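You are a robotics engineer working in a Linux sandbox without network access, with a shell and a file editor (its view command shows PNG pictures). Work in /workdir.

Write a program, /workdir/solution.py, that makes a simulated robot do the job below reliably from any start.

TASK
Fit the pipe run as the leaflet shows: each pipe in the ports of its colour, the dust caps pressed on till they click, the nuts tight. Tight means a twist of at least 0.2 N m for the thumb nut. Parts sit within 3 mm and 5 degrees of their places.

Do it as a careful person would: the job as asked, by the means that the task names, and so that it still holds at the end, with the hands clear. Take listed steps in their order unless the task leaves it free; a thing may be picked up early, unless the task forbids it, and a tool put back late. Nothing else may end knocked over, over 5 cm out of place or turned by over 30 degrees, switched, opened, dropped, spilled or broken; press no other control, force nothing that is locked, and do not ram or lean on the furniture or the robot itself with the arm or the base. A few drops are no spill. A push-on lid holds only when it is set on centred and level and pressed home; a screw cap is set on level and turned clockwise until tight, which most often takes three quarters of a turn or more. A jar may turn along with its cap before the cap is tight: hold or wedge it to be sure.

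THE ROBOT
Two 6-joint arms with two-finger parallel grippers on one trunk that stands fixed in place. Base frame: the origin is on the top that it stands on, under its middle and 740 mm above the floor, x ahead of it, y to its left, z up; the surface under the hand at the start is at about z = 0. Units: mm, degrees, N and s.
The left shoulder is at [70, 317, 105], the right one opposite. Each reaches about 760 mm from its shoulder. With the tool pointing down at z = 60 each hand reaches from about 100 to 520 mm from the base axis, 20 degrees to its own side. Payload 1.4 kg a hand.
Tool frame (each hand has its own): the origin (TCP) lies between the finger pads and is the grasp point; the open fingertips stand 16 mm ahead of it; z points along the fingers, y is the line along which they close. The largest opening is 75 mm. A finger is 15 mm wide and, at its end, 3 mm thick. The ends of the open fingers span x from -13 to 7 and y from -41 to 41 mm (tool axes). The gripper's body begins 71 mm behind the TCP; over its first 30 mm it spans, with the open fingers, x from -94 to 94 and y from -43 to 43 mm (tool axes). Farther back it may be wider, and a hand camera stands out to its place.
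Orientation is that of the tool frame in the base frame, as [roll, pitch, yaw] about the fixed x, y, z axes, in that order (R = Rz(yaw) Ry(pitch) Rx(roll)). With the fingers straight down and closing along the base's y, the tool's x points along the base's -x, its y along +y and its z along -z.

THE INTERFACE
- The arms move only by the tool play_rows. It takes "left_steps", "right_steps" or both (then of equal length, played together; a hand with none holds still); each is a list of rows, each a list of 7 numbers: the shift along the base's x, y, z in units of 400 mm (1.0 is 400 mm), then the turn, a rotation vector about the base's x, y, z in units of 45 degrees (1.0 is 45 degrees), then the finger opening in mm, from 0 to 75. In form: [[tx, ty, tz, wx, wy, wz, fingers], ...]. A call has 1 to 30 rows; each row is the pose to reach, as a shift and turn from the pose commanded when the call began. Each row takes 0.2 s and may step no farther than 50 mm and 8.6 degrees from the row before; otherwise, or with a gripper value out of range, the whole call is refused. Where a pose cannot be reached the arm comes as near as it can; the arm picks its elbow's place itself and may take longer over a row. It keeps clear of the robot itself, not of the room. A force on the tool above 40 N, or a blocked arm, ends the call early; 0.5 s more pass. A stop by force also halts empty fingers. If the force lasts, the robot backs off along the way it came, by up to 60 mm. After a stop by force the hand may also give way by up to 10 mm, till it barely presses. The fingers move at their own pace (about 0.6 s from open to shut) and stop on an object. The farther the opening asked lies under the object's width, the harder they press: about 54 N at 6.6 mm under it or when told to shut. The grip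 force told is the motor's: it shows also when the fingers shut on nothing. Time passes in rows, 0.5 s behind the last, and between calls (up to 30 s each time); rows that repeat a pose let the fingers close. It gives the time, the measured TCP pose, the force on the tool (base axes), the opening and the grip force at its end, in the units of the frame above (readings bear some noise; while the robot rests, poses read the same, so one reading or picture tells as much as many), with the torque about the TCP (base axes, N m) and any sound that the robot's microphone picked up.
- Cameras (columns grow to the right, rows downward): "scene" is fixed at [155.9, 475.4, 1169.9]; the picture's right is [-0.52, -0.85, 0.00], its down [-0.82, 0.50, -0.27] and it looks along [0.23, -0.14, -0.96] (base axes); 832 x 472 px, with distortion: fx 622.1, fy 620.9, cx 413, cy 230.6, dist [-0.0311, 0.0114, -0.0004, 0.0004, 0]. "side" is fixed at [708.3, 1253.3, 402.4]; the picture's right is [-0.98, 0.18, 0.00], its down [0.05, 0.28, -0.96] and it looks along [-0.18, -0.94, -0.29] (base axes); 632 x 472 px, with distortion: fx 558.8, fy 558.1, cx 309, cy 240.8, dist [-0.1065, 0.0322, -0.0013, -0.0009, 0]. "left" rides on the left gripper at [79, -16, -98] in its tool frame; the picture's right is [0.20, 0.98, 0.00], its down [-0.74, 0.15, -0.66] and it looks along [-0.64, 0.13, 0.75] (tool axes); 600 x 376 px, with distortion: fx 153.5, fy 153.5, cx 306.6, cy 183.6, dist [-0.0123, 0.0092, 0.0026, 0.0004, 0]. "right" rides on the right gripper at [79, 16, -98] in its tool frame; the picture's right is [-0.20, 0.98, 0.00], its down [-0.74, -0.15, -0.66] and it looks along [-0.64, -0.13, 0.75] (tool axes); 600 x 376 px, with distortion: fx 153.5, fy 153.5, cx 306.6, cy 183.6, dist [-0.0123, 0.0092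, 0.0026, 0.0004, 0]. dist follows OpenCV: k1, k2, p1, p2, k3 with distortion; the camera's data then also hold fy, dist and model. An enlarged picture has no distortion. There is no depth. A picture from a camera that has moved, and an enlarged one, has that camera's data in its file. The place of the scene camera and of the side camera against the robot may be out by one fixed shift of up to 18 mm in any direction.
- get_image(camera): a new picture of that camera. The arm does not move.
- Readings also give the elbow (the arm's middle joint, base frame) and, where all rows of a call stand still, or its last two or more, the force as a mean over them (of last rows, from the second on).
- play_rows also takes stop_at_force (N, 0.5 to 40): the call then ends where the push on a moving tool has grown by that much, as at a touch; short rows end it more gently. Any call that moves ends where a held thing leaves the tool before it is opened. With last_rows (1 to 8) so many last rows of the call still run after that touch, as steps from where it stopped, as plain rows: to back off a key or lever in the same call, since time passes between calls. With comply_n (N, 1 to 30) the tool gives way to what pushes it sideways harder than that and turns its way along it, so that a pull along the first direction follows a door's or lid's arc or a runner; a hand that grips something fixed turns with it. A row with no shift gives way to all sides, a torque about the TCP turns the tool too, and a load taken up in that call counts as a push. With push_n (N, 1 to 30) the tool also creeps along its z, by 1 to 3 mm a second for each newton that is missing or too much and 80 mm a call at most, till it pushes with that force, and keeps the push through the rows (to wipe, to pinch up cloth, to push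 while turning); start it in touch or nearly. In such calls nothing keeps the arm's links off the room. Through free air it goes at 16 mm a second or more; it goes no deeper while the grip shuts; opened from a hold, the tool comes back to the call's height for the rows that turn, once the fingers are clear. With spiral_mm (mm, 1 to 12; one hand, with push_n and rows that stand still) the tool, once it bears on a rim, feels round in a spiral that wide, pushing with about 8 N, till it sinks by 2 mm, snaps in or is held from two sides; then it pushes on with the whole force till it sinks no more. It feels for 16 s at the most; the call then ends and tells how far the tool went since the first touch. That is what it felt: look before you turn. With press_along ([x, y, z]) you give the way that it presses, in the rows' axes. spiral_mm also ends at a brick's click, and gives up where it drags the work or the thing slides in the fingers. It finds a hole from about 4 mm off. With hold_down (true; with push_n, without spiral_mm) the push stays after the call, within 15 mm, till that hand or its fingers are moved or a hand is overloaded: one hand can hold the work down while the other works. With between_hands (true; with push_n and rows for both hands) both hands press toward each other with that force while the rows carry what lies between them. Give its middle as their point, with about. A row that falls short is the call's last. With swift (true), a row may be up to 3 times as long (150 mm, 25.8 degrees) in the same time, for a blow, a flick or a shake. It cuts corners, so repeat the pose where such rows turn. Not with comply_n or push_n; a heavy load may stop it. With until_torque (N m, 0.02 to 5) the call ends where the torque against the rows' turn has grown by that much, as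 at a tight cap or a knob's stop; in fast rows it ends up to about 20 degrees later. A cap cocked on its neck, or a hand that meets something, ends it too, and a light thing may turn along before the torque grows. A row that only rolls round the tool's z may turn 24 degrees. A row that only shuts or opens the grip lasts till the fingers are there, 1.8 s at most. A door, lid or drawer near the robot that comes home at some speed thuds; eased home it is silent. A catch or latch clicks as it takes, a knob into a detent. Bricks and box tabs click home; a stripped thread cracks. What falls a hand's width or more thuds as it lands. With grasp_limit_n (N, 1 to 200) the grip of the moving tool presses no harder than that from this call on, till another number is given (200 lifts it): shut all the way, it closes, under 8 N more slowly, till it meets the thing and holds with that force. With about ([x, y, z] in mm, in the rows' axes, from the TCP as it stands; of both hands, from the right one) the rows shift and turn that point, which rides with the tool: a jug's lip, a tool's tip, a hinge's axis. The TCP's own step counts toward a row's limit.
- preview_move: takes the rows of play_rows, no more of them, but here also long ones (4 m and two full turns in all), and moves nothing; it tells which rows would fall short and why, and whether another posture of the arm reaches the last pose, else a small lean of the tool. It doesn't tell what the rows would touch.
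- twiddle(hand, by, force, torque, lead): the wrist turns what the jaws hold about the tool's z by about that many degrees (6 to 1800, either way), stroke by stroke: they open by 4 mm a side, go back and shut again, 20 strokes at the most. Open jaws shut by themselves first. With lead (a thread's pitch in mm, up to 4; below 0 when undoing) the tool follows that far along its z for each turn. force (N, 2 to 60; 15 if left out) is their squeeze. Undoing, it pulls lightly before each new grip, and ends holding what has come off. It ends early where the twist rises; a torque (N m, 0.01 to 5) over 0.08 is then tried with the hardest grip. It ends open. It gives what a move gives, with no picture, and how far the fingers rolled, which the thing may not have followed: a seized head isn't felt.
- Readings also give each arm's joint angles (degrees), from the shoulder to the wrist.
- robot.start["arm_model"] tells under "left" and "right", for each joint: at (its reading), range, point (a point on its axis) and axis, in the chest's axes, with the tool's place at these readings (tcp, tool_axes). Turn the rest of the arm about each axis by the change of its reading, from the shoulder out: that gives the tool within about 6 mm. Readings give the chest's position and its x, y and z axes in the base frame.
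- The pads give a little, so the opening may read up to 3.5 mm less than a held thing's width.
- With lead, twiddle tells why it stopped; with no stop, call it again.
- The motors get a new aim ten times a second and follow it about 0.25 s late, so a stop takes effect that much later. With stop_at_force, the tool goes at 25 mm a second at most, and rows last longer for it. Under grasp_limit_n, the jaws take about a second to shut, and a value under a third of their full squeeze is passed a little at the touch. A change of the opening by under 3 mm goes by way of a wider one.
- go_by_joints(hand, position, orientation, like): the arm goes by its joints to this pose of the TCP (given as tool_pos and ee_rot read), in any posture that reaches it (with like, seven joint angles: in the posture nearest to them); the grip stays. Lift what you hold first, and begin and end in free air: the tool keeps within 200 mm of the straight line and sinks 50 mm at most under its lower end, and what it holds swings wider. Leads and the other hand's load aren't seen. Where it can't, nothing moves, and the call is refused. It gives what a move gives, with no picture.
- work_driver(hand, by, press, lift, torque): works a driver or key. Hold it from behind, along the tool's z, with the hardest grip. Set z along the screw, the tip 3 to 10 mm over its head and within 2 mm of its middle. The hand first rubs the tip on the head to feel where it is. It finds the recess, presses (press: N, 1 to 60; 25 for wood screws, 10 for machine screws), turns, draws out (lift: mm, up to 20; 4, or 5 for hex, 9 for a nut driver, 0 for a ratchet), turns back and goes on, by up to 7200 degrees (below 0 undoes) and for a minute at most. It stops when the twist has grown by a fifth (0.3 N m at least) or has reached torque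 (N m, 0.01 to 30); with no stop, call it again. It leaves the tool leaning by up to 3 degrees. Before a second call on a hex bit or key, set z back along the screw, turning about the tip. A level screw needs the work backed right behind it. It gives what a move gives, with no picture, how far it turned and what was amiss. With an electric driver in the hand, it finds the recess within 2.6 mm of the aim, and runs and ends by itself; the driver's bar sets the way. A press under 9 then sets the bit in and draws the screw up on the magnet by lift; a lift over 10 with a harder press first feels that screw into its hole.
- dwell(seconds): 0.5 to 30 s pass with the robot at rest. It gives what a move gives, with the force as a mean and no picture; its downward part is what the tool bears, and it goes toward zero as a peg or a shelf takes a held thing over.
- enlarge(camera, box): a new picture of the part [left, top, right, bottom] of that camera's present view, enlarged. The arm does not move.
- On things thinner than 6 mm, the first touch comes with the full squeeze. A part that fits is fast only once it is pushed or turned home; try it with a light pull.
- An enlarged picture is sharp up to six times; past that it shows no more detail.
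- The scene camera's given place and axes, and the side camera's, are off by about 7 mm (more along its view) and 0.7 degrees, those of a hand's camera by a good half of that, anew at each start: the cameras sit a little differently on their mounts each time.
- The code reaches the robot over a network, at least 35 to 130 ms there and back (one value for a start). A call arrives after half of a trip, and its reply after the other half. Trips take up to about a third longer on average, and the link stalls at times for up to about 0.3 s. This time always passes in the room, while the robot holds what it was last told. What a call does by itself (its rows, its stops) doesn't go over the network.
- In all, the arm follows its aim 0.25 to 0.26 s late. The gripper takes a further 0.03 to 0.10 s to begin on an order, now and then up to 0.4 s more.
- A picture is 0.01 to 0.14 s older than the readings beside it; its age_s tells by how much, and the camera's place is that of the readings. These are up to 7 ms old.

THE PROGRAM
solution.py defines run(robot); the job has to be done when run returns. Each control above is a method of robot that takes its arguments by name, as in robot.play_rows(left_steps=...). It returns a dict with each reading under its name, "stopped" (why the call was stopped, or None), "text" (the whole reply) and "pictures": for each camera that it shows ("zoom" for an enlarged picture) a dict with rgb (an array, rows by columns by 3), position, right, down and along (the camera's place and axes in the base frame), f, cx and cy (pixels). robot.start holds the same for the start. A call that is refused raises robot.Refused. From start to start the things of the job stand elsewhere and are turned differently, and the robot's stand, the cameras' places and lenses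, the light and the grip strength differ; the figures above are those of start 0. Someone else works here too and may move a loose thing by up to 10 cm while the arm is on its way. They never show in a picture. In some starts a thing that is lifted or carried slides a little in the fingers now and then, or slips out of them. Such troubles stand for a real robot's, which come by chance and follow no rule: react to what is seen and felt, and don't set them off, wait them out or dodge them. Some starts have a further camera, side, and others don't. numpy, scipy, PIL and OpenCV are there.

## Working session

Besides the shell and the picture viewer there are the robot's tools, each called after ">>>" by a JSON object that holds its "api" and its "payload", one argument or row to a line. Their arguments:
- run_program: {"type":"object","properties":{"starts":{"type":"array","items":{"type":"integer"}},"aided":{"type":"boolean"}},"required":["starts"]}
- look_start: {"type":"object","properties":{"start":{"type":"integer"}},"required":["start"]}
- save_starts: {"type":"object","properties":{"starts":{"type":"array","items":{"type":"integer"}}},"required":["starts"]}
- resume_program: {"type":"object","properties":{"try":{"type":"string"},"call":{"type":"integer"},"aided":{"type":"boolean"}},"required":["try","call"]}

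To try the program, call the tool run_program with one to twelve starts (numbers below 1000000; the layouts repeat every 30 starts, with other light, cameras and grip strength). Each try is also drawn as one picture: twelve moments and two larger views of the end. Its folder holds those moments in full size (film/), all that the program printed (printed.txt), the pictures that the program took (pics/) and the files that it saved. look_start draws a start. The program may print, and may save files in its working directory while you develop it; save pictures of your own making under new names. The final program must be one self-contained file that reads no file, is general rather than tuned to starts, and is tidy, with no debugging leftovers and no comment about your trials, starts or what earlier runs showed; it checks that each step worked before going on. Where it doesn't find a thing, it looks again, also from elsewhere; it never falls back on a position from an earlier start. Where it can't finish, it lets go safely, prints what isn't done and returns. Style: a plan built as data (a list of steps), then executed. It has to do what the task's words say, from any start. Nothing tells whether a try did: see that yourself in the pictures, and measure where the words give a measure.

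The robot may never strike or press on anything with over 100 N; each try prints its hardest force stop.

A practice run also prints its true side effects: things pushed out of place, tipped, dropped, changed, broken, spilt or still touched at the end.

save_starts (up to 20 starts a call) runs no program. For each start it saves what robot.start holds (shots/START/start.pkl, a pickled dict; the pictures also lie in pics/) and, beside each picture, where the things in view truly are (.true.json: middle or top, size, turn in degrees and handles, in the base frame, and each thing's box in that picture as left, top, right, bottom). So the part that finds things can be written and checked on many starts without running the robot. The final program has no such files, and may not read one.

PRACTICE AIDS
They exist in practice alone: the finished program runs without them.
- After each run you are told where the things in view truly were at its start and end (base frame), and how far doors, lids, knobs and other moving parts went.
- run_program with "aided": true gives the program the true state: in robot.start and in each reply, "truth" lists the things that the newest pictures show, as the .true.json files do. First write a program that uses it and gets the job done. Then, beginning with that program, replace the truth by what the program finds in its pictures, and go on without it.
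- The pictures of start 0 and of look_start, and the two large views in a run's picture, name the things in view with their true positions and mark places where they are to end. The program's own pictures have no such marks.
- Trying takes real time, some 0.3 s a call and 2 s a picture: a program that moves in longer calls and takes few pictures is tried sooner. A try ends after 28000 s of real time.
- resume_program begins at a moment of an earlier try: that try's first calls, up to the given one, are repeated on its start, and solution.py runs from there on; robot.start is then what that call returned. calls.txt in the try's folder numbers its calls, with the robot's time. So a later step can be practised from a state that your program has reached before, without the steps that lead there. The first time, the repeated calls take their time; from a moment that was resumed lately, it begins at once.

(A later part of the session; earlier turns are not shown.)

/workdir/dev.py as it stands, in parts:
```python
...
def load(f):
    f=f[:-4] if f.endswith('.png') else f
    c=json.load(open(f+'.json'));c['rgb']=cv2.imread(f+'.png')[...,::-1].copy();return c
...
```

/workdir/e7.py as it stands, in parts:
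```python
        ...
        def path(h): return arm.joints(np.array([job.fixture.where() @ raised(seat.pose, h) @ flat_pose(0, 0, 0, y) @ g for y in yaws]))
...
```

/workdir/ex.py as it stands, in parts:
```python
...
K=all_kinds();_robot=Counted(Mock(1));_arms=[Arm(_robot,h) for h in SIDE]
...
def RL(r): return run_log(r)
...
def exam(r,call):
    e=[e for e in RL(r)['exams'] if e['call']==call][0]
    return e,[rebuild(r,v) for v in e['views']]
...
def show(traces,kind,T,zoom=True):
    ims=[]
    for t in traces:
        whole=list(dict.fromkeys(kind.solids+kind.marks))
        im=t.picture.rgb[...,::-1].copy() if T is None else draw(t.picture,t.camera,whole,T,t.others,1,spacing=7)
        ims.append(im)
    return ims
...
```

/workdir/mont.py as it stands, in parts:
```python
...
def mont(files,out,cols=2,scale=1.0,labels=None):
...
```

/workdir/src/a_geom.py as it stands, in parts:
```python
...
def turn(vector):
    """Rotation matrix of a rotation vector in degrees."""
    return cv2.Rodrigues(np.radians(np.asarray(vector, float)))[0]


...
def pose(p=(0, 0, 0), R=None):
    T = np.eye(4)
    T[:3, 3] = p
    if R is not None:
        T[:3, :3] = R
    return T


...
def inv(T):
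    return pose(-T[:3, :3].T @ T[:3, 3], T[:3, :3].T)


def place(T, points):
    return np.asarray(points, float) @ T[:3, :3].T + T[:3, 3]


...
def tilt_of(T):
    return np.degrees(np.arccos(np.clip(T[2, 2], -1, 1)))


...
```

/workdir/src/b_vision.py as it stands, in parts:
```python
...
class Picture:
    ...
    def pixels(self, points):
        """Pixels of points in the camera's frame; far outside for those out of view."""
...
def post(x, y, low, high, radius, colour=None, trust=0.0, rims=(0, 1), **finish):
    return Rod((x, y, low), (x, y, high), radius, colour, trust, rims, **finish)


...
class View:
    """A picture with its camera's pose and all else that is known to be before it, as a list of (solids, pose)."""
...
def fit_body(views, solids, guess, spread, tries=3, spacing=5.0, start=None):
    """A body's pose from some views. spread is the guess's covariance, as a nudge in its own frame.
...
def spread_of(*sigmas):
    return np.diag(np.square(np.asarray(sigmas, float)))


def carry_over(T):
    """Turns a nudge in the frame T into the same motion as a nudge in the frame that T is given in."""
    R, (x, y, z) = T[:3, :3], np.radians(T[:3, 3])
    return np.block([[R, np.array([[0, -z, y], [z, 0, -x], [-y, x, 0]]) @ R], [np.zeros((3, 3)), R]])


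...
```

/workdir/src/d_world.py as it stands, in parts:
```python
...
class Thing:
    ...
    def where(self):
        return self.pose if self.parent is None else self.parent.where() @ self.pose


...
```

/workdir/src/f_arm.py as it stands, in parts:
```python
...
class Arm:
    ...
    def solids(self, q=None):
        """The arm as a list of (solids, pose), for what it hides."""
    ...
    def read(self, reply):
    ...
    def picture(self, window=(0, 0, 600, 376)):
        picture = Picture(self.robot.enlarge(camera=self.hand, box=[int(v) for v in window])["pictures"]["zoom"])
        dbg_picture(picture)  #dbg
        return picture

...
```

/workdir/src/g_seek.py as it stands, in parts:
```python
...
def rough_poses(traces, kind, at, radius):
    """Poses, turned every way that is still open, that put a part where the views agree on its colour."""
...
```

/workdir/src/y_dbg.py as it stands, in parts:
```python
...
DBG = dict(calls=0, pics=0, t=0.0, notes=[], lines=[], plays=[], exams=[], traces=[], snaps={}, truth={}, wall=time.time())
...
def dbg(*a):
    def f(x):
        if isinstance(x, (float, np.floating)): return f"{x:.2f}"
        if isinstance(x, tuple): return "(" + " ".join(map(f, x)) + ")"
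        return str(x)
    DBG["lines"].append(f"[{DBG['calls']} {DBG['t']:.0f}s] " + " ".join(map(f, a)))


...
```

View /workdir/v/a.png

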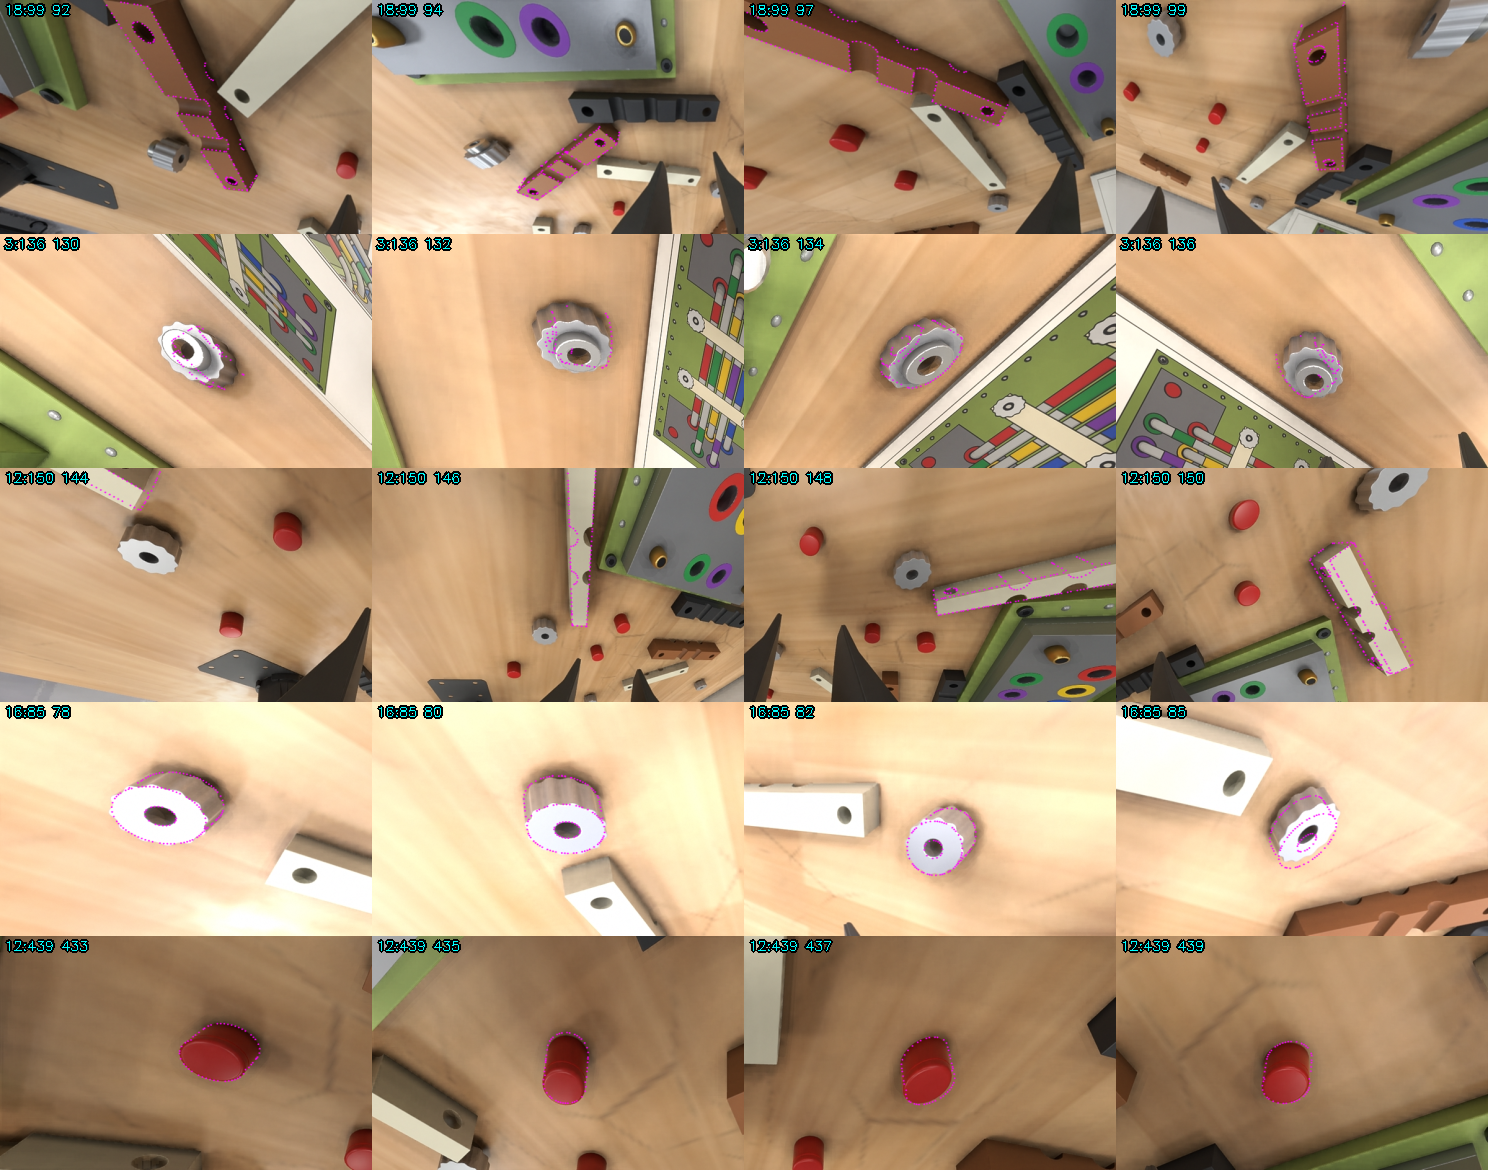

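```bash
cd /workdir && cat > t47.py <<'EOF'
# dataset of exams of run 016 -> exams.pkl (traces are rebuilt on demand)
from ex import *
out=[]
for s in [18,0,3,4,5,6,7,10,12,13,15,16]:
    r=f'016_start{s}'
    for e in RL(r)['exams']:
        if not e['views']: continue
        k=K[e['kind']];things=e['views'][0]['things'];key=e['kind'].split()
        L={tuple(t['centre']):t for v in e['views'] for t in RL(r)['truth'].get(v['call'],[]) if all(x in t['name'] for x in key)}
        known=[place(T,k.middle) for n,T in things if n==k.name]
        L=[t for t in L.values() if all(np.linalg.norm(p[:2]-t['centre'][:2])>22 for p in known) and np.linalg.norm(np.array(t['centre'][:2])-e['at'][:2])<e['radius']+ (20 if k.stand else 0)]
        t=L[0] if L else None
        out.append((r,e['call'],e['kind'],t))
        if t or (k.name=='dust cap' and e['support']): print(s,e['call'],e['kind'][:9],t and (t['centre'],t['tilt']),'|',*(() if e['pose'] is None else (f"{e['support']:.2f}",place(e['pose'],k.middle).round(),round(tilt_of(e['pose'])))))
pickle.dump(out,open('exams.pkl','wb'));print(len(out))
EOF
python3 t47.py | sed 's/\.0//g; s/\. / /g; s/  */ /g'
```

```text
18 83 brown blo ([275, -483, 12], 0) | 0.32 [ 266 -484 15.] 3
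18 99 brown blo ([275, -483, 12], 0) | 0.38 [ 265 -485 10.] 0
18 219 dust cap None | 0.37 [ 424 -260 9.] 1
18 343 purple pi ([443, -208, 6], 90) | 0.62 [ 464 -207 7.] 50
18 387 purple pi ([51, -620, 6], 90) | 0.54 [ 67 -641 8.] 85
18 418 purple pi ([148, -616, 47], 5) | 0.68 [ 142 -620 74.] 5
0 108 yellow pi ([336, 413, 23], 0) | 0.54 [346 414 39.] 1
0 134 thumb nut ([504, 103, 16], 139) | 0.14 [512 103 -1.] 88
0 252 brown blo ([426, 254, 46], 0) | 0.62 [435 252 46.] 1
3 81 blue pipe ([365, -16, 18], 78) | 0.51 [363 -5 21.] 67
3 114 blue pipe ([47, -659, 23], 0) | 0.48 [ 39 -659 38.] 0
3 136 thumb nut ([468, -290, 10], 180) | 0.18 [ 462 -291 2.] 94
3 323 dust cap None | 0.42 [ 273 -212 21.] 89
3 373 dust cap None | 0.44 [ 274 -608 7.] 0
3 400 black blo ([261, -468, 9], 0) | 0.62 [ 254 -470 9.] 0
4 85 cream blo ([318, -214, 8], 0) | 0.67 [ 324 -218 8.] 0
4 117 cream blo ([106, -77, 8], 0) | 0.64 [113 -80 8.] 0
4 145 red pipe ([429, 405, 14], 121) | 0.59 [436 414 5.] 35
4 184 red pipe ([153, 546, 6], 90) | 0.57 [146 539 6.] 26
4 225 red pipe ([104, 531, 6], 90) | 0.46 [ 99 534 7.] 21
4 266 red pipe ([130, 545, 6], 90) | 0.46 [123 538 9.] 41
4 305 red pipe ([103, 532, 6], 90) | 0.58 [ 98 536 6.] 90
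4 348 red pipe ([387, 537, 23], 0) | 0.54 [393 535 38.] 10
4 374 thumb nut ([392, -297, 10], 0) | 0.41 [ 400 -300 12.] 1
4 385 thumb nut ([392, -297, 10], 0) | 0.42 [ 400 -301 12.] 0
4 412 dust cap None | 0.54 [ 264 -334 9.] 3
5 77 dust cap None | 0.46 [ 560 -427 12.] 180
5 113 dust cap None | 0.29 [ 46 -562 12.] 89
5 211 yellow pi ([334, 133, 31], 10) | 0.66 [332 131 45.] 9
5 270 thumb nut ([253, -257, 10], 180) | 0.24 [ 256 -259 12.] 15
5 398 black blo ([378, -144, 43], 0) | 0.58 [ 379 -143 42.] 1
6 91 cream blo ([280, 62, 23], 90) | 0.51 [274 56 23.] 92
6 122 dust cap None | 0.43 [297 -16 43.] 90
6 161 dust cap None | 0.46 [103 -97 9.] 5
6 189 red pipe ([341, 425, 39], 0) | 0.67 [336 417 54.] 0
7 82 cream blo ([318, 5, 8], 0) | 0.57 [309 3 7.] 2
7 114 dust cap ([268, 424, 43], 0) | 0.50 [263 422 43.] 1
7 138 red pipe ([317, 677, 56], 24) | 0.63 [316 679 69.] 24
7 171 red pipe ([84, 579, 23], 0) | 0.65 [ 80 577 38.] 0
10 86 brown blo ([326, -202, 24], 180) | 0.45 [ 315 -204 24.] 179
10 143 green pip ([269, -146, 49], 1) | 0.51 [ 258 -149 75.] 3
10 185 green pip ([425, 321, 35], 0) | 0.62 [412 319 62.] 0
10 212 dust cap None | 0.30 [ 265 -133 43.] 2
10 222 dust cap None | 0.45 [302 -80 42.] 1
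10 247 thumb nut ([358, -519, 10], 0) | 0.31 [ 344 -523 12.] 1
12 117 cream blo ([192, 8, 11], 90) | 0.28 [186 1 19.] 21
12 127 cream blo ([192, 8, 11], 90) | 0.27 [186 2 13.] 84
12 150 cream blo ([192, 8, 11], 90) | 0.29 [189 2 10.] 80
12 253 thumb nut ([187, -71, 10], 0) | 0.32 [187 -76 12.] 0
12 378 yellow pi ([463, 159, 6], 90) | 0.52 [445 155 7.] 88
12 415 yellow pi ([86, 680, 23], 0) | 0.64 [ 84 674 36.] 1
12 439 dust cap None | 0.38 [277 -58 9.] 3
13 122 dust cap ([297, 250, 21], 0) | 0.22 [287 253 30.] 12
13 154 dust cap ([297, 250, 21], 0) | 0.50 [291 250 21.] 1
13 199 thumb nut ([277, -83, 14], 90) | 0.12 [271 -78 24.] 132
13 326 blue pipe ([346, 396, 31], 84) | 0.56 [335 382 33.] 81
13 360 blue pipe ([164, 622, 23], 0) | 0.56 [156 620 38.] 1
13 388 brown blo ([335, 52, 46], 0) | 0.63 [331 51 46.] 0
15 96 dust cap None | 0.20 [204 99 13.] 4
15 203 blue pipe ([402, 531, 32], 5) | 0.53 [407 526 46.] 30
15 257 black blo ([277, 280, 21], 0) | 0.66 [281 277 21.] 0
15 283 thumb nut ([373, 294, 22], 0) | 0.32 [377 290 24.] 1
16 85 thumb nut ([377, -370, 10], 0) | 0.35 [ 372 -375 12.] 0
16 224 black blo ([174, -63, 9], 0) | 0.44 [169 -69 9.] 1
16 248 green pip ([352, 431, 51], 0) | 0.62 [347 426 76.] 0
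16 276 dust cap None | 0.40 [363 -91 43.] 1
16 287 dust cap None | 0.52 [363 -91 43.] 5
112
```

```bash
cd /workdir && python3 ex.py 4:184 4:145 15:203 18:343 4:348
```

```text
4:184 red pipe ([153.0, 546.0, 6.0], 90, -79.0)
4:145 red pipe ([429.0, 405.0, 14.0], 121, -178.0)
15:203 blue pipe ([402.0, 531.0, 32.0], 5, 125.0)
18:343 purple pipe ([443.0, -208.0, 6.0], 90, 92.0)
4:348 red pipe ([387.0, 537.0, 23.0], 0, 92.0)
```

View /workdir/v/a.png

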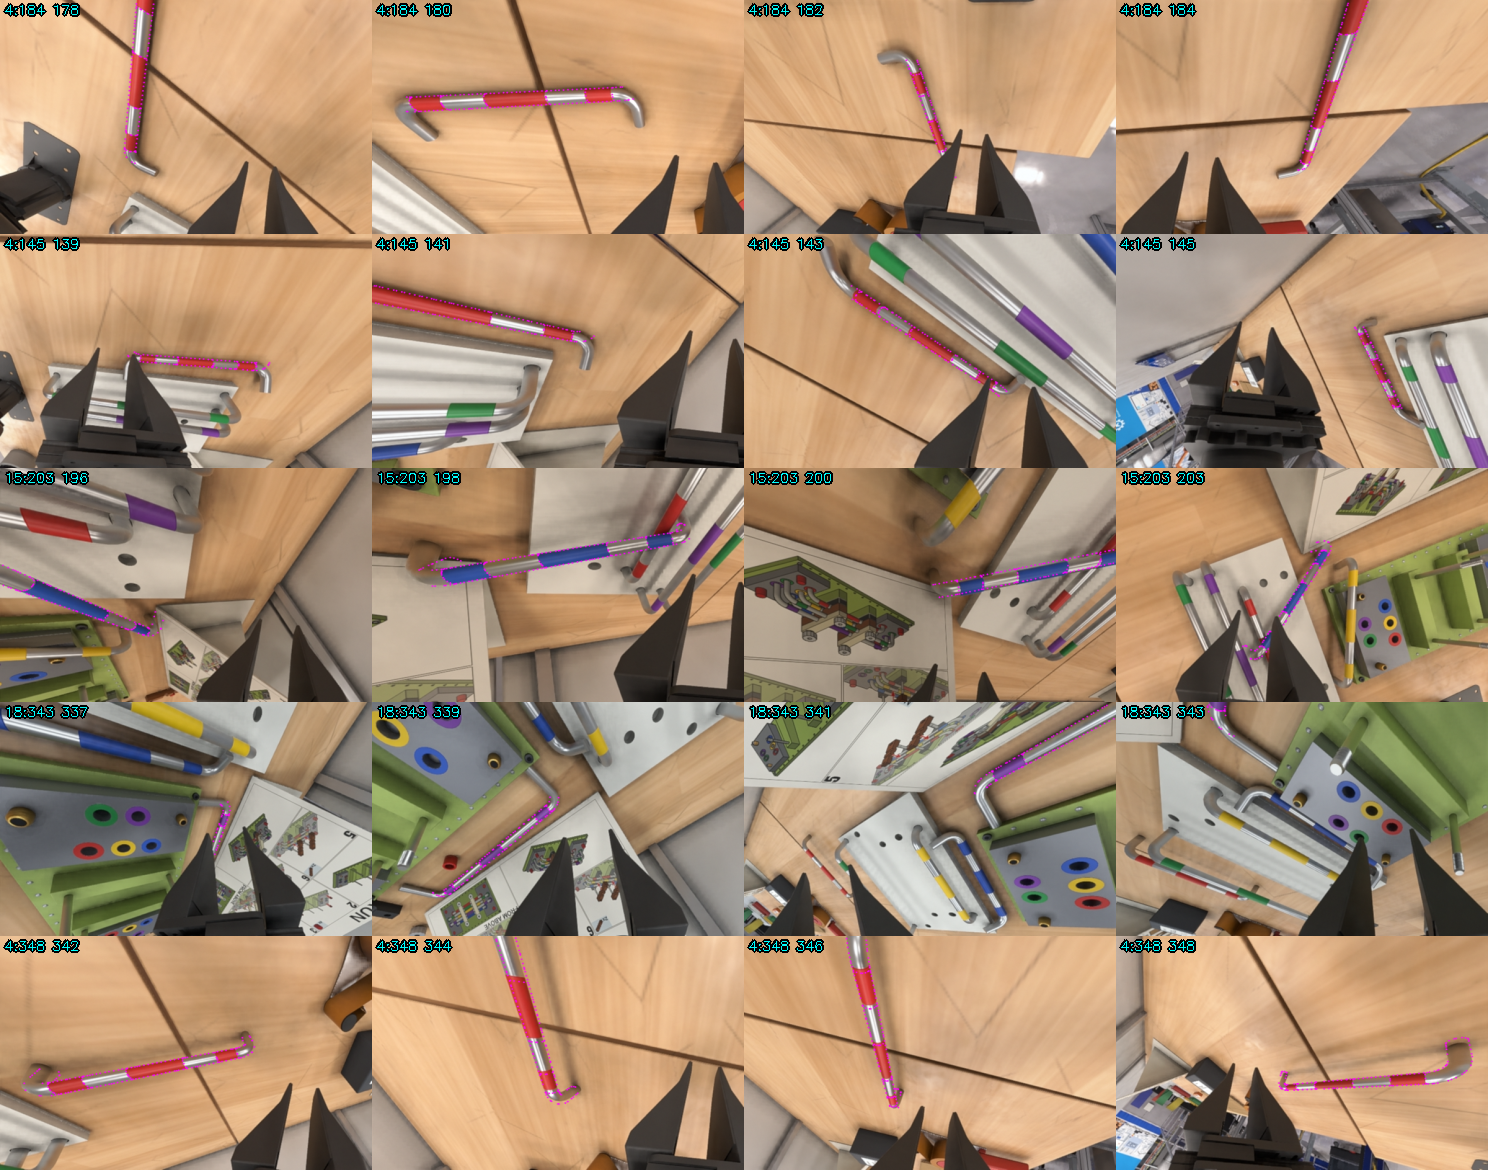

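```bash
cd /workdir && cat > t48.py <<'EOF'
# evaluate fit_anyhow (from f2.py if present) on exams.pkl: python3 t48.py KINDWORD[,..] [pos|neg|all] [k/n]
from ex import *
if os.path.exists('f2.py'): exec(open('f2.py').read())
CAPS={(18,219):(424,-260,9,0),(3,323):(273,-212,21,90),(3,373):(274,-608,9,0),(4,412):(264,-334,9,0),(5,77):(560,-427,9,180),(5,113):(46,-562,9,90),(6,122):(297,-16,43,90),(6,161):(103,-97,9,0),(10,222):(302,-80,43,0),(12,439):(277,-58,9,0),(16,276):(363,-91,43,0),(16,287):(363,-91,43,0)}
def cached(r,call):
    f=f'/tmp/ex_{r}_{call}.pkl'
    e=[e for e in RL(r)['exams'] if e['call']==call][0]
    return exam(r,call)
def cases(words,mode):
    for r,call,kind,t in pickle.load(open('exams.pkl','rb')):
        s=int(r.split('start')[1])
        if (s,call) in CAPS and r[:3]=='016': t=dict(centre=CAPS[s,call][:3],tilt=CAPS[s,call][3])
        if any(w in kind for w in words) and (mode=='all' or (mode=='pos')==bool(t)): yield r,s,call,kind,t
if __name__=='__main__':
    a=sys.argv;i,n=map(int,(a[3] if len(a)>3 else '0/1').split('/'))
    for r,s,call,kind,t in list(cases(a[1].split(','),a[2]))[i::n]:
        e,tr=exam(r,call);k=K[kind];DBG['lines'].clear();t0=time.time();fit=fit_anyhow(tr,k,e['at'],e['radius'])
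        o=f"{s}:{call} {kind[:3]} T{t['tilt'] if t else '-'} "
        if fit:
            c=place(fit.pose,(k.low+k.high)/2);d=np.linalg.norm(c-t['centre']) if t else 0;bad=t and (d>17 or abs(tilt_of(fit.pose)-t['tilt'])>10)
            o+=f"t{tilt_of(fit.pose):.0f} d{d:.0f} z{c[2]:.0f} s{fit.support:.2f} n{fit.count:.0f} {'BAD' if bad else ''} "+(' '.join(l.split('] ')[1] for l in DBG['lines'] if 'anyhow' in l)[7:] if bad or len(a)>4 else '')
        print(o+f" {time.time()-t0:.0f}s",flush=True)
        pickle.dump(fit and fit.pose,open(f'/tmp/fit_{s}_{call}.pkl','wb'))
EOF
cat > f2.py <<'EOF'
ROUND_TURNS = [turn((0, 0, yaw)) @ turn((0, tilt, 0))
               for tilt, yaws in ((0, [0]), (180, [0]), (45, range(0, 360, 60)), (135, range(0, 360, 60)), (90, range(0, 360, 30))) for yaw in yaws]
BASE=0.2
def merit(fit): return fit.count*(fit.support-BASE)
def aligned(views, solids, T):
    slack = spread_of(1.2, 1.2, 1.2, 0.1, 0.3, 0.3)
    return [View(v.picture, T @ inv(fit_body([v], solids, T, slack, tries=1).pose) @ v.camera, v.others) for v in views]
def fit_anyhow(traces, kind, at, radius):
    about_middle = carry_over(pose(kind.middle))
    spread = about_middle @ (spread_of(3.5, 3.5, 3.5, 10, 10, 0.01) if kind.round else spread_of(6, 2.5, 2.5, 10, 2, 2)) @ about_middle.T
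    whole = list(dict.fromkeys(kind.solids + kind.marks))
    above=lambda fit: place(fit.pose, kind.rim)[:, 2].min() > -7
    rough=rough_poses(traces, kind, at, radius)
    if not rough: return None
    if kind.stand:
        bar=kind.solids[:7]
        T=fit_body(traces,bar,rough[0],spread_of(6,2.5,2.5,.01,2,2)).pose
        views=aligned(traces,bar,T);T=fit_body(views,bar,T,spread,start=T).pose
        fits=[fit_body(views,whole,T@pose(R=turn((r,0,0))),spread_of(.3,.3,.3,6,.1,.1),tries=1) for r in range(0,360,20) if place(T@pose(R=turn((r,0,0))), kind.rim)[:, 2].min()>-16]
    else:
        fits = [fit_body(traces, whole, T, spread, tries=2) for T in rough]
        over = pose(kind.middle, turn((180, 0, 0))) @ pose(-kind.middle)
        poses = [fit.pose @ flip for fit in sorted(filter(above,fits), key=merit)[-3:] for flip in (np.eye(4), over)]
        fits = [fit_body(aligned(traces,whole,T), whole, T, spread, start=T) for T in poses]
    fits=sorted(filter(above,fits),key=merit)[::-1]
    dbg("anyhow", " ".join(f"{merit(f):.0f}/{f.support:.2f}/{tilt_of(f.pose):.0f}" for f in fits[:6]))  #dbg
    return max(fits, key=merit, default=None)
EOF
export OMP_NUM_THREADS=1; (python3 t48.py pipe pos 0/1 v > /tmp/a.txt 2>&1 &); python3 t48.py nut,cap pos 0/1 v > /tmp/b.txt 2>&1; sleep 20; cat /tmp/a.txt /tmp/b.txt | cut -c1-130
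```

```text
18:343 pur T90 t89 d8 z7 s0.58 n360  136/0.58/89 121/0.51/104 114/0.61/89 111/0.57/110 108/0.51/147 108/0.48/126 2s
18:387 pur T90 t93 d6 z9 s0.67 n485  226/0.67/93 218/0.65/113 217/0.65/136 214/0.65/156 212/0.63/178 211/0.64/143 2s
18:418 pur T5 t5 d4 z46 s0.76 n317  177/0.76/5 153/0.67/20 149/0.69/46 145/0.61/61 145/0.65/20 143/0.63/38 2s
0:108 yel T0 t26 d8 z24 s0.76 n746 BAD 420/0.76/26 420/0.76/46 419/0.73/107 418/0.73/138 417/0.73/66 417/0.73/21 5s
3:81 blu T78 t80 d11 z18 s0.77 n792  451/0.77/80 427/0.73/98 422/0.73/134 422/0.73/119 417/0.72/104 416/0.72/162 2s
3:114 blu T0 t0 d8 z21 s0.83 n691  438/0.83/0 418/0.80/17 410/0.78/55 409/0.77/34 408/0.76/40 408/0.75/99 3s
4:145 red T121 t123 d9 z14 s0.72 n659  342/0.72/123 316/0.69/108 311/0.69/90 308/0.66/144 297/0.65/169 296/0.64/151 2s
4:184 red T90 t89 d10 z6 s0.74 n646  348/0.74/89 323/0.70/163 323/0.69/172 322/0.69/155 322/0.71/146 322/0.69/114 2s
4:225 red T90 t85 d11 z5 s0.73 n591  312/0.73/85 305/0.71/100 298/0.70/124 296/0.69/151 296/0.69/167 287/0.67/176 2s
4:266 red T90 t89 d9 z9 s0.62 n688  289/0.62/89 274/0.60/108 271/0.58/129 264/0.57/174 263/0.57/166 263/0.57/152 2s
4:305 red T90 t91 d11 z7 s0.74 n720  392/0.74/91 369/0.72/108 364/0.71/129 361/0.70/169 360/0.70/150 360/0.70/170 2s
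4:348 red T0 t1 d7 z22 s0.80 n669  401/0.80/1 396/0.79/0 388/0.79/24 382/0.77/42 381/0.75/21 376/0.76/71 3s
5:211 yel T10 t9 d4 z29 s0.73 n538  284/0.73/9 271/0.70/17 270/0.70/41 265/0.69/20 264/0.70/42 262/0.68/59 3s
6:189 red T0 t0 d10 z38 s0.85 n595  388/0.85/0 376/0.81/16 375/0.77/36 372/0.82/35 371/0.80/79 370/0.82/59 2s
7:138 red T24 t24 d6 z54 s0.76 n679  380/0.76/24 376/0.76/24 331/0.72/20 318/0.66/51 314/0.68/53 313/0.64/145 3s
7:171 red T0 t0 d4 z22 s0.86 n533  350/0.86/0 332/0.80/38 331/0.80/15 328/0.78/59 326/0.76/119 326/0.77/138 3s
10:143 gre T1 t0 d12 z46 s0.59 n514  200/0.59/0 189/0.56/14 185/0.54/44 183/0.54/26 183/0.53/57 182/0.54/34 5s
10:185 gre T0 t0 d13 z33 s0.75 n538  296/0.75/0 293/0.75/0 284/0.72/51 281/0.69/36 278/0.68/149 268/0.70/58 4s
12:378 yel T90 t91 d5 z7 s0.67 n694  328/0.67/91 326/0.67/90 310/0.65/101 301/0.62/145 298/0.61/158 296/0.62/122 3s
12:415 yel T0 t0 d7 z20 s0.83 n618  387/0.83/0 361/0.77/14 357/0.76/39 356/0.75/24 352/0.73/80 352/0.73/64 3s
13:326 blu T84 t83 d6 z31 s0.71 n833  429/0.71/83 387/0.66/110 380/0.65/129 379/0.66/111 376/0.67/90 374/0.64/167 2s
13:360 blu T0 t55 d21 z28 s0.77 n566 BAD 320/0.77/55 318/0.76/26 317/0.76/33 315/0.72/94 315/0.75/48 313/0.73/68 3s
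15:203 blu T5 t90 d23 z46 s0.74 n695 BAD 372/0.74/90 367/0.74/51 362/0.73/11 361/0.70/87 358/0.73/31 357/0.72/64 3s
16:248 gre T0 t0 d8 z47 s0.66 n580  266/0.66/0 259/0.63/15 256/0.64/22 253/0.64/39 248/0.57/56 246/0.59/37 3s
18:219 dus T0 t180 d1 z9 s0.69 n500 BAD 245/0.69/180 144/0.76/1 26/0.29/90 13/0.24/90 5/0.22/41 -20/0.16/139 5s
0:134 thu T139 t20 d16 z8 s0.25 n382 BAD 21/0.25/20 19/0.25/46 11/0.23/31 6/0.22/134 -0/0.20/159 -3/0.19/151 6s
3:136 thu T180 t4 d11 z9 s0.44 n430 BAD 102/0.44/4 69/0.38/177 21/0.25/30 19/0.25/21 9/0.23/155 4/0.21/149 8s
3:323 dus T90 t90 d1 z21 s0.59 n366  143/0.59/90 120/0.58/90 117/0.53/88 114/0.55/92 21/0.28/51 -13/0.17/129 5s
3:373 dus T0 t0 d2 z7 s0.82 n165  103/0.82/0 52/0.32/180 13/0.25/94 9/0.24/38 4/0.21/85 -47/0.10/142 6s
4:374 thu T0 t1 d8 z9 s0.54 n436  147/0.54/1 147/0.54/1 145/0.53/1 -9/0.18/179 -10/0.17/178 -11/0.17/179 6s
4:385 thu T0 t0 d9 z10 s0.54 n433  149/0.54/0 148/0.54/1 141/0.53/0 -11/0.17/180 -14/0.16/179 -16/0.16/178 6s
4:412 dus T0 t1 d0 z9 s0.67 n228  106/0.67/1 56/0.31/179 20/0.28/28 13/0.25/28 -27/0.14/154 -32/0.13/152 7s
5:77 dus T180 t180 d3 z12 s0.71 n530  269/0.71/180 152/0.77/0 7/0.22/97 6/0.22/83 3/0.21/97 -4/0.19/83 5s
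5:113 dus T90 t89 d1 z8 s0.68 n318  152/0.68/89 117/0.50/91 27/0.30/5 9/0.24/52 -22/0.16/173 -24/0.14/128 7s
5:270 thu T180 t3 d2 z9 s0.37 n401 BAD 70/0.37/3 58/0.37/178 27/0.27/20 23/0.26/19 16/0.25/161 16/0.25/157 7s
6:122 dus T90 t89 d1 z43 s0.67 n388  181/0.67/89 139/0.59/91 70/0.40/89 56/0.34/91 39/0.36/9 -15/0.17/171 6s
6:161 dus T0 t0 d1 z9 s0.65 n270  123/0.65/0 71/0.34/178 22/0.26/95 12/0.23/87 4/0.22/37 -41/0.12/140 7s
7:114 dus T0 t1 d6 z43 s0.71 n257  132/0.71/1 84/0.36/179 23/0.27/90 16/0.24/90 5/0.22/40 -42/0.12/140 6s
10:222 dus T0 t1 d1 z42 s0.78 n188  110/0.78/1 54/0.32/179 22/0.27/90 15/0.24/90 14/0.25/34 -30/0.14/150 6s
10:247 thu T0 t1 d14 z10 s0.48 n444  125/0.48/1 115/0.46/0 112/0.45/1 -22/0.14/179 -25/0.13/164 -31/0.12/170 7s
12:253 thu T0 t1 d4 z10 s0.54 n441  151/0.54/1 150/0.55/0 141/0.54/1 -9/0.18/177 -17/0.15/174 -23/0.14/172 6s
12:439 dus T0 t1 d1 z9 s0.70 n263  131/0.70/1 80/0.35/179 13/0.25/28 10/0.24/36 -33/0.13/152 -45/0.11/145 6s
13:122 dus T0 t1 d6 z20 s0.73 n171  90/0.73/1 41/0.30/179 14/0.26/52 8/0.23/41 -32/0.14/128 -36/0.12/139 5s
13:154 dus T0 t1 d7 z21 s0.75 n159  88/0.75/1 36/0.29/179 26/0.33/31 9/0.25/38 -19/0.16/150 -40/0.11/141 4s
13:199 thu T90 t97 d14 z24 s0.21 n423  4/0.21/97 1/0.20/8 -13/0.17/47 -14/0.17/90 -15/0.16/172 -24/0.13/134 7s
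15:283 thu T0 t2 d5 z22 s0.57 n453  168/0.57/2 167/0.57/1 161/0.56/2 -11/0.17/174 -15/0.16/176 -16/0.16/178 6s
16:85 thu T0 t1 d7 z9 s0.54 n449  152/0.54/1 149/0.52/1 142/0.52/0 -21/0.14/179 -23/0.14/177 -26/0.13/176 5s
16:276 dus T0 t1 d1 z43 s0.72 n258  134/0.72/1 82/0.36/179 14/0.26/30 11/0.24/29 -32/0.14/150 -40/0.12/151 4s
16:287 dus T0 t2 d1 z43 s0.67 n143  67/0.67/2 37/0.33/178 20/0.29/77 13/0.26/103 11/0.28/39 -14/0.15/141 4s
```

```bash
cd /workdir && cat > t49.py <<'EOF'
# crops around the last offline fit: python3 t49.py [raw] S:CALL ...
from t48 import *
ims=[];lab=[]
for a in sys.argv[1:]:
    if a=='raw': continue
    s,c=a.split(':');e,tr=exam(RUN+'_start'+s if (RUN:=os.environ.get('RUN','016')) else 0,int(c));k=K[e['kind']];f=f'/tmp/fit_{s}_{c}.pkl';T=pickle.load(open(f,'rb')) if os.path.exists(f) else e['pose']
    for t,im in zip(tr,show(tr,k,None if 'raw' in sys.argv else T)):
        if k.round:
            u,v=t.picture.pixels(place(inv(t.camera),place(T,k.middle))).astype(int);im=np.pad(im,((90,90),(90,90),(0,0)))[max(v,0):max(v,0)+180,max(u,0):max(u,0)+180]
        ims.append(im);lab.append(f'{a}')
mont(ims,'v/a.png',8 if k.round else 4,1 if k.round else .6,lab)
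EOF
python3 t49.py raw 0:134 3:136 5:270 13:199 18:219 5:77 4:374 15:283
```

```text
(no output)
```

View /workdir/v/a.png

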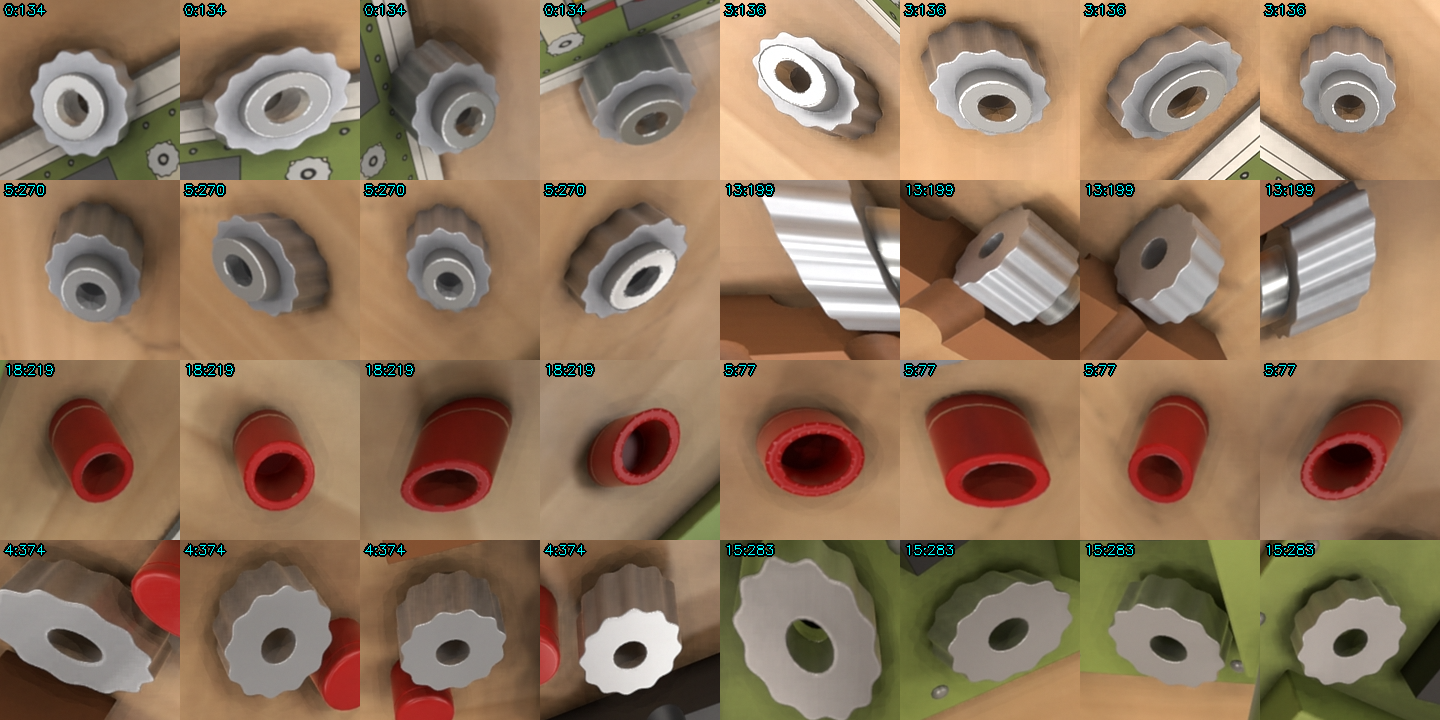

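```bash
cd /workdir && cat > t50.py <<'EOF'
from t48 import *
k=K['thumb nut']
def model(r=8.3,h=5,col=(160,160,162),shade=.35,R=13.0,hole=(90,80,70),rough=.9):
    return [post(0,0,h,20,R,col,lambda p:np.where((p[:,2]>19.9)|(p[:,2]<h+.1),1.0,0.6),rough=rough,shade=shade),post(0,0,0,h,r,col,1.5,(0,),rough=.5,shade=shade),post(0,0,-.05,20.05,4.35,hole,2.0,rough=.4,shade=0)]
D=[]
for s,c,flip in ((3,136,1),(5,270,1),(4,374,0),(15,283,0)):
    e,tr=exam(f'016_start{s}',c);T=pickle.load(open(f'/tmp/fit_{s}_{c}.pkl','rb'))
    if flip: T=pose(np.r_[T[:2,3],20],turn((180,0,0)))
    m=model();f=fit_body(tr,m,T,spread_of(3,3,3,2,2,.01));v=aligned(tr,m,f.pose);f=fit_body(v,m,f.pose,spread_of(1,1,1,2,2,.01),start=f.pose);D.append((v,f.pose));print(f.pose[:3,3],tilt_of(f.pose),f.support)
def score(**p):
    m=model(**p);F=[fit_body(v,m,T,spread_of(1,1,1,2,2,.01),start=T) for v,T in D];print(p,' '.join(f'{f.support:.2f}/{f.count:.0f}' for f in F))
for r in (7.5,8,8.5,9): 
    for h in (5,6,7): score(r=r,h=h)
for sh in (.2,.5): score(shade=sh)
for col in ((130,130,130),(185,185,188)): score(col=col)
for R in (12.6,13.4): score(R=R)
score(hole=(50,50,50))
EOF
OMP_NUM_THREADS=1 python3 t50.py
```

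```text
[ 457.95 -290.27   18.52] 179.72937087642782 0.5666071141911485
[ 255.41 -257.36   20.14] 179.51469734790592 0.4983397484547785
[ 399.79 -300.17   -0.79] 0.9457237437582148 0.49828870905045225
[376.81 290.11  11.57] 1.3230287926945403 0.5053563849568524
{'r': 7.5, 'h': 5} 0.48/517 0.39/618 0.49/571 0.51/569
{'r': 7.5, 'h': 6} 0.50/522 0.40/631 0.49/570 0.51/568
{'r': 7.5, 'h': 7} 0.42/543 0.36/638 0.49/567 0.50/575
{'r': 8, 'h': 5} 0.51/521 0.43/624 0.49/571 0.51/569
{'r': 8, 'h': 6} 0.51/544 0.44/638 0.49/570 0.51/568
{'r': 8, 'h': 7} 0.45/558 0.41/645 0.49/567 0.50/575
{'r': 8.5, 'h': 5} 0.58/534 0.53/638 0.49/571 0.51/569
{'r': 8.5, 'h': 6} 0.60/558 0.56/659 0.49/570 0.51/568
{'r': 8.5, 'h': 7} 0.55/568 0.53/657 0.49/563 0.50/575
{'r': 9, 'h': 5} 0.54/551 0.44/643 0.49/571 0.51/569
{'r': 9, 'h': 6} 0.56/568 0.46/663 0.49/570 0.51/568
{'r': 9, 'h': 7} 0.48/580 0.44/675 0.51/547 0.50/575
{'shade': 0.2} 0.59/448 0.51/549 0.51/527 0.54/524
{'shade': 0.5} 0.56/544 0.50/649 0.48/581 0.51/579
{'col': (130, 130, 130)} 0.55/520 0.48/624 0.46/568 0.49/565
{'col': (185, 185, 188)} 0.57/530 0.51/634 0.51/573 0.53/571
{'R': 12.6} 0.53/526 0.45/628 0.41/555 0.42/567
{'R': 13.4} 0.59/528 0.51/644 0.53/575 0.54/576
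{'hole': (50, 50, 50)} 0.56/526 0.51/630 0.49/571 0.51/569
```

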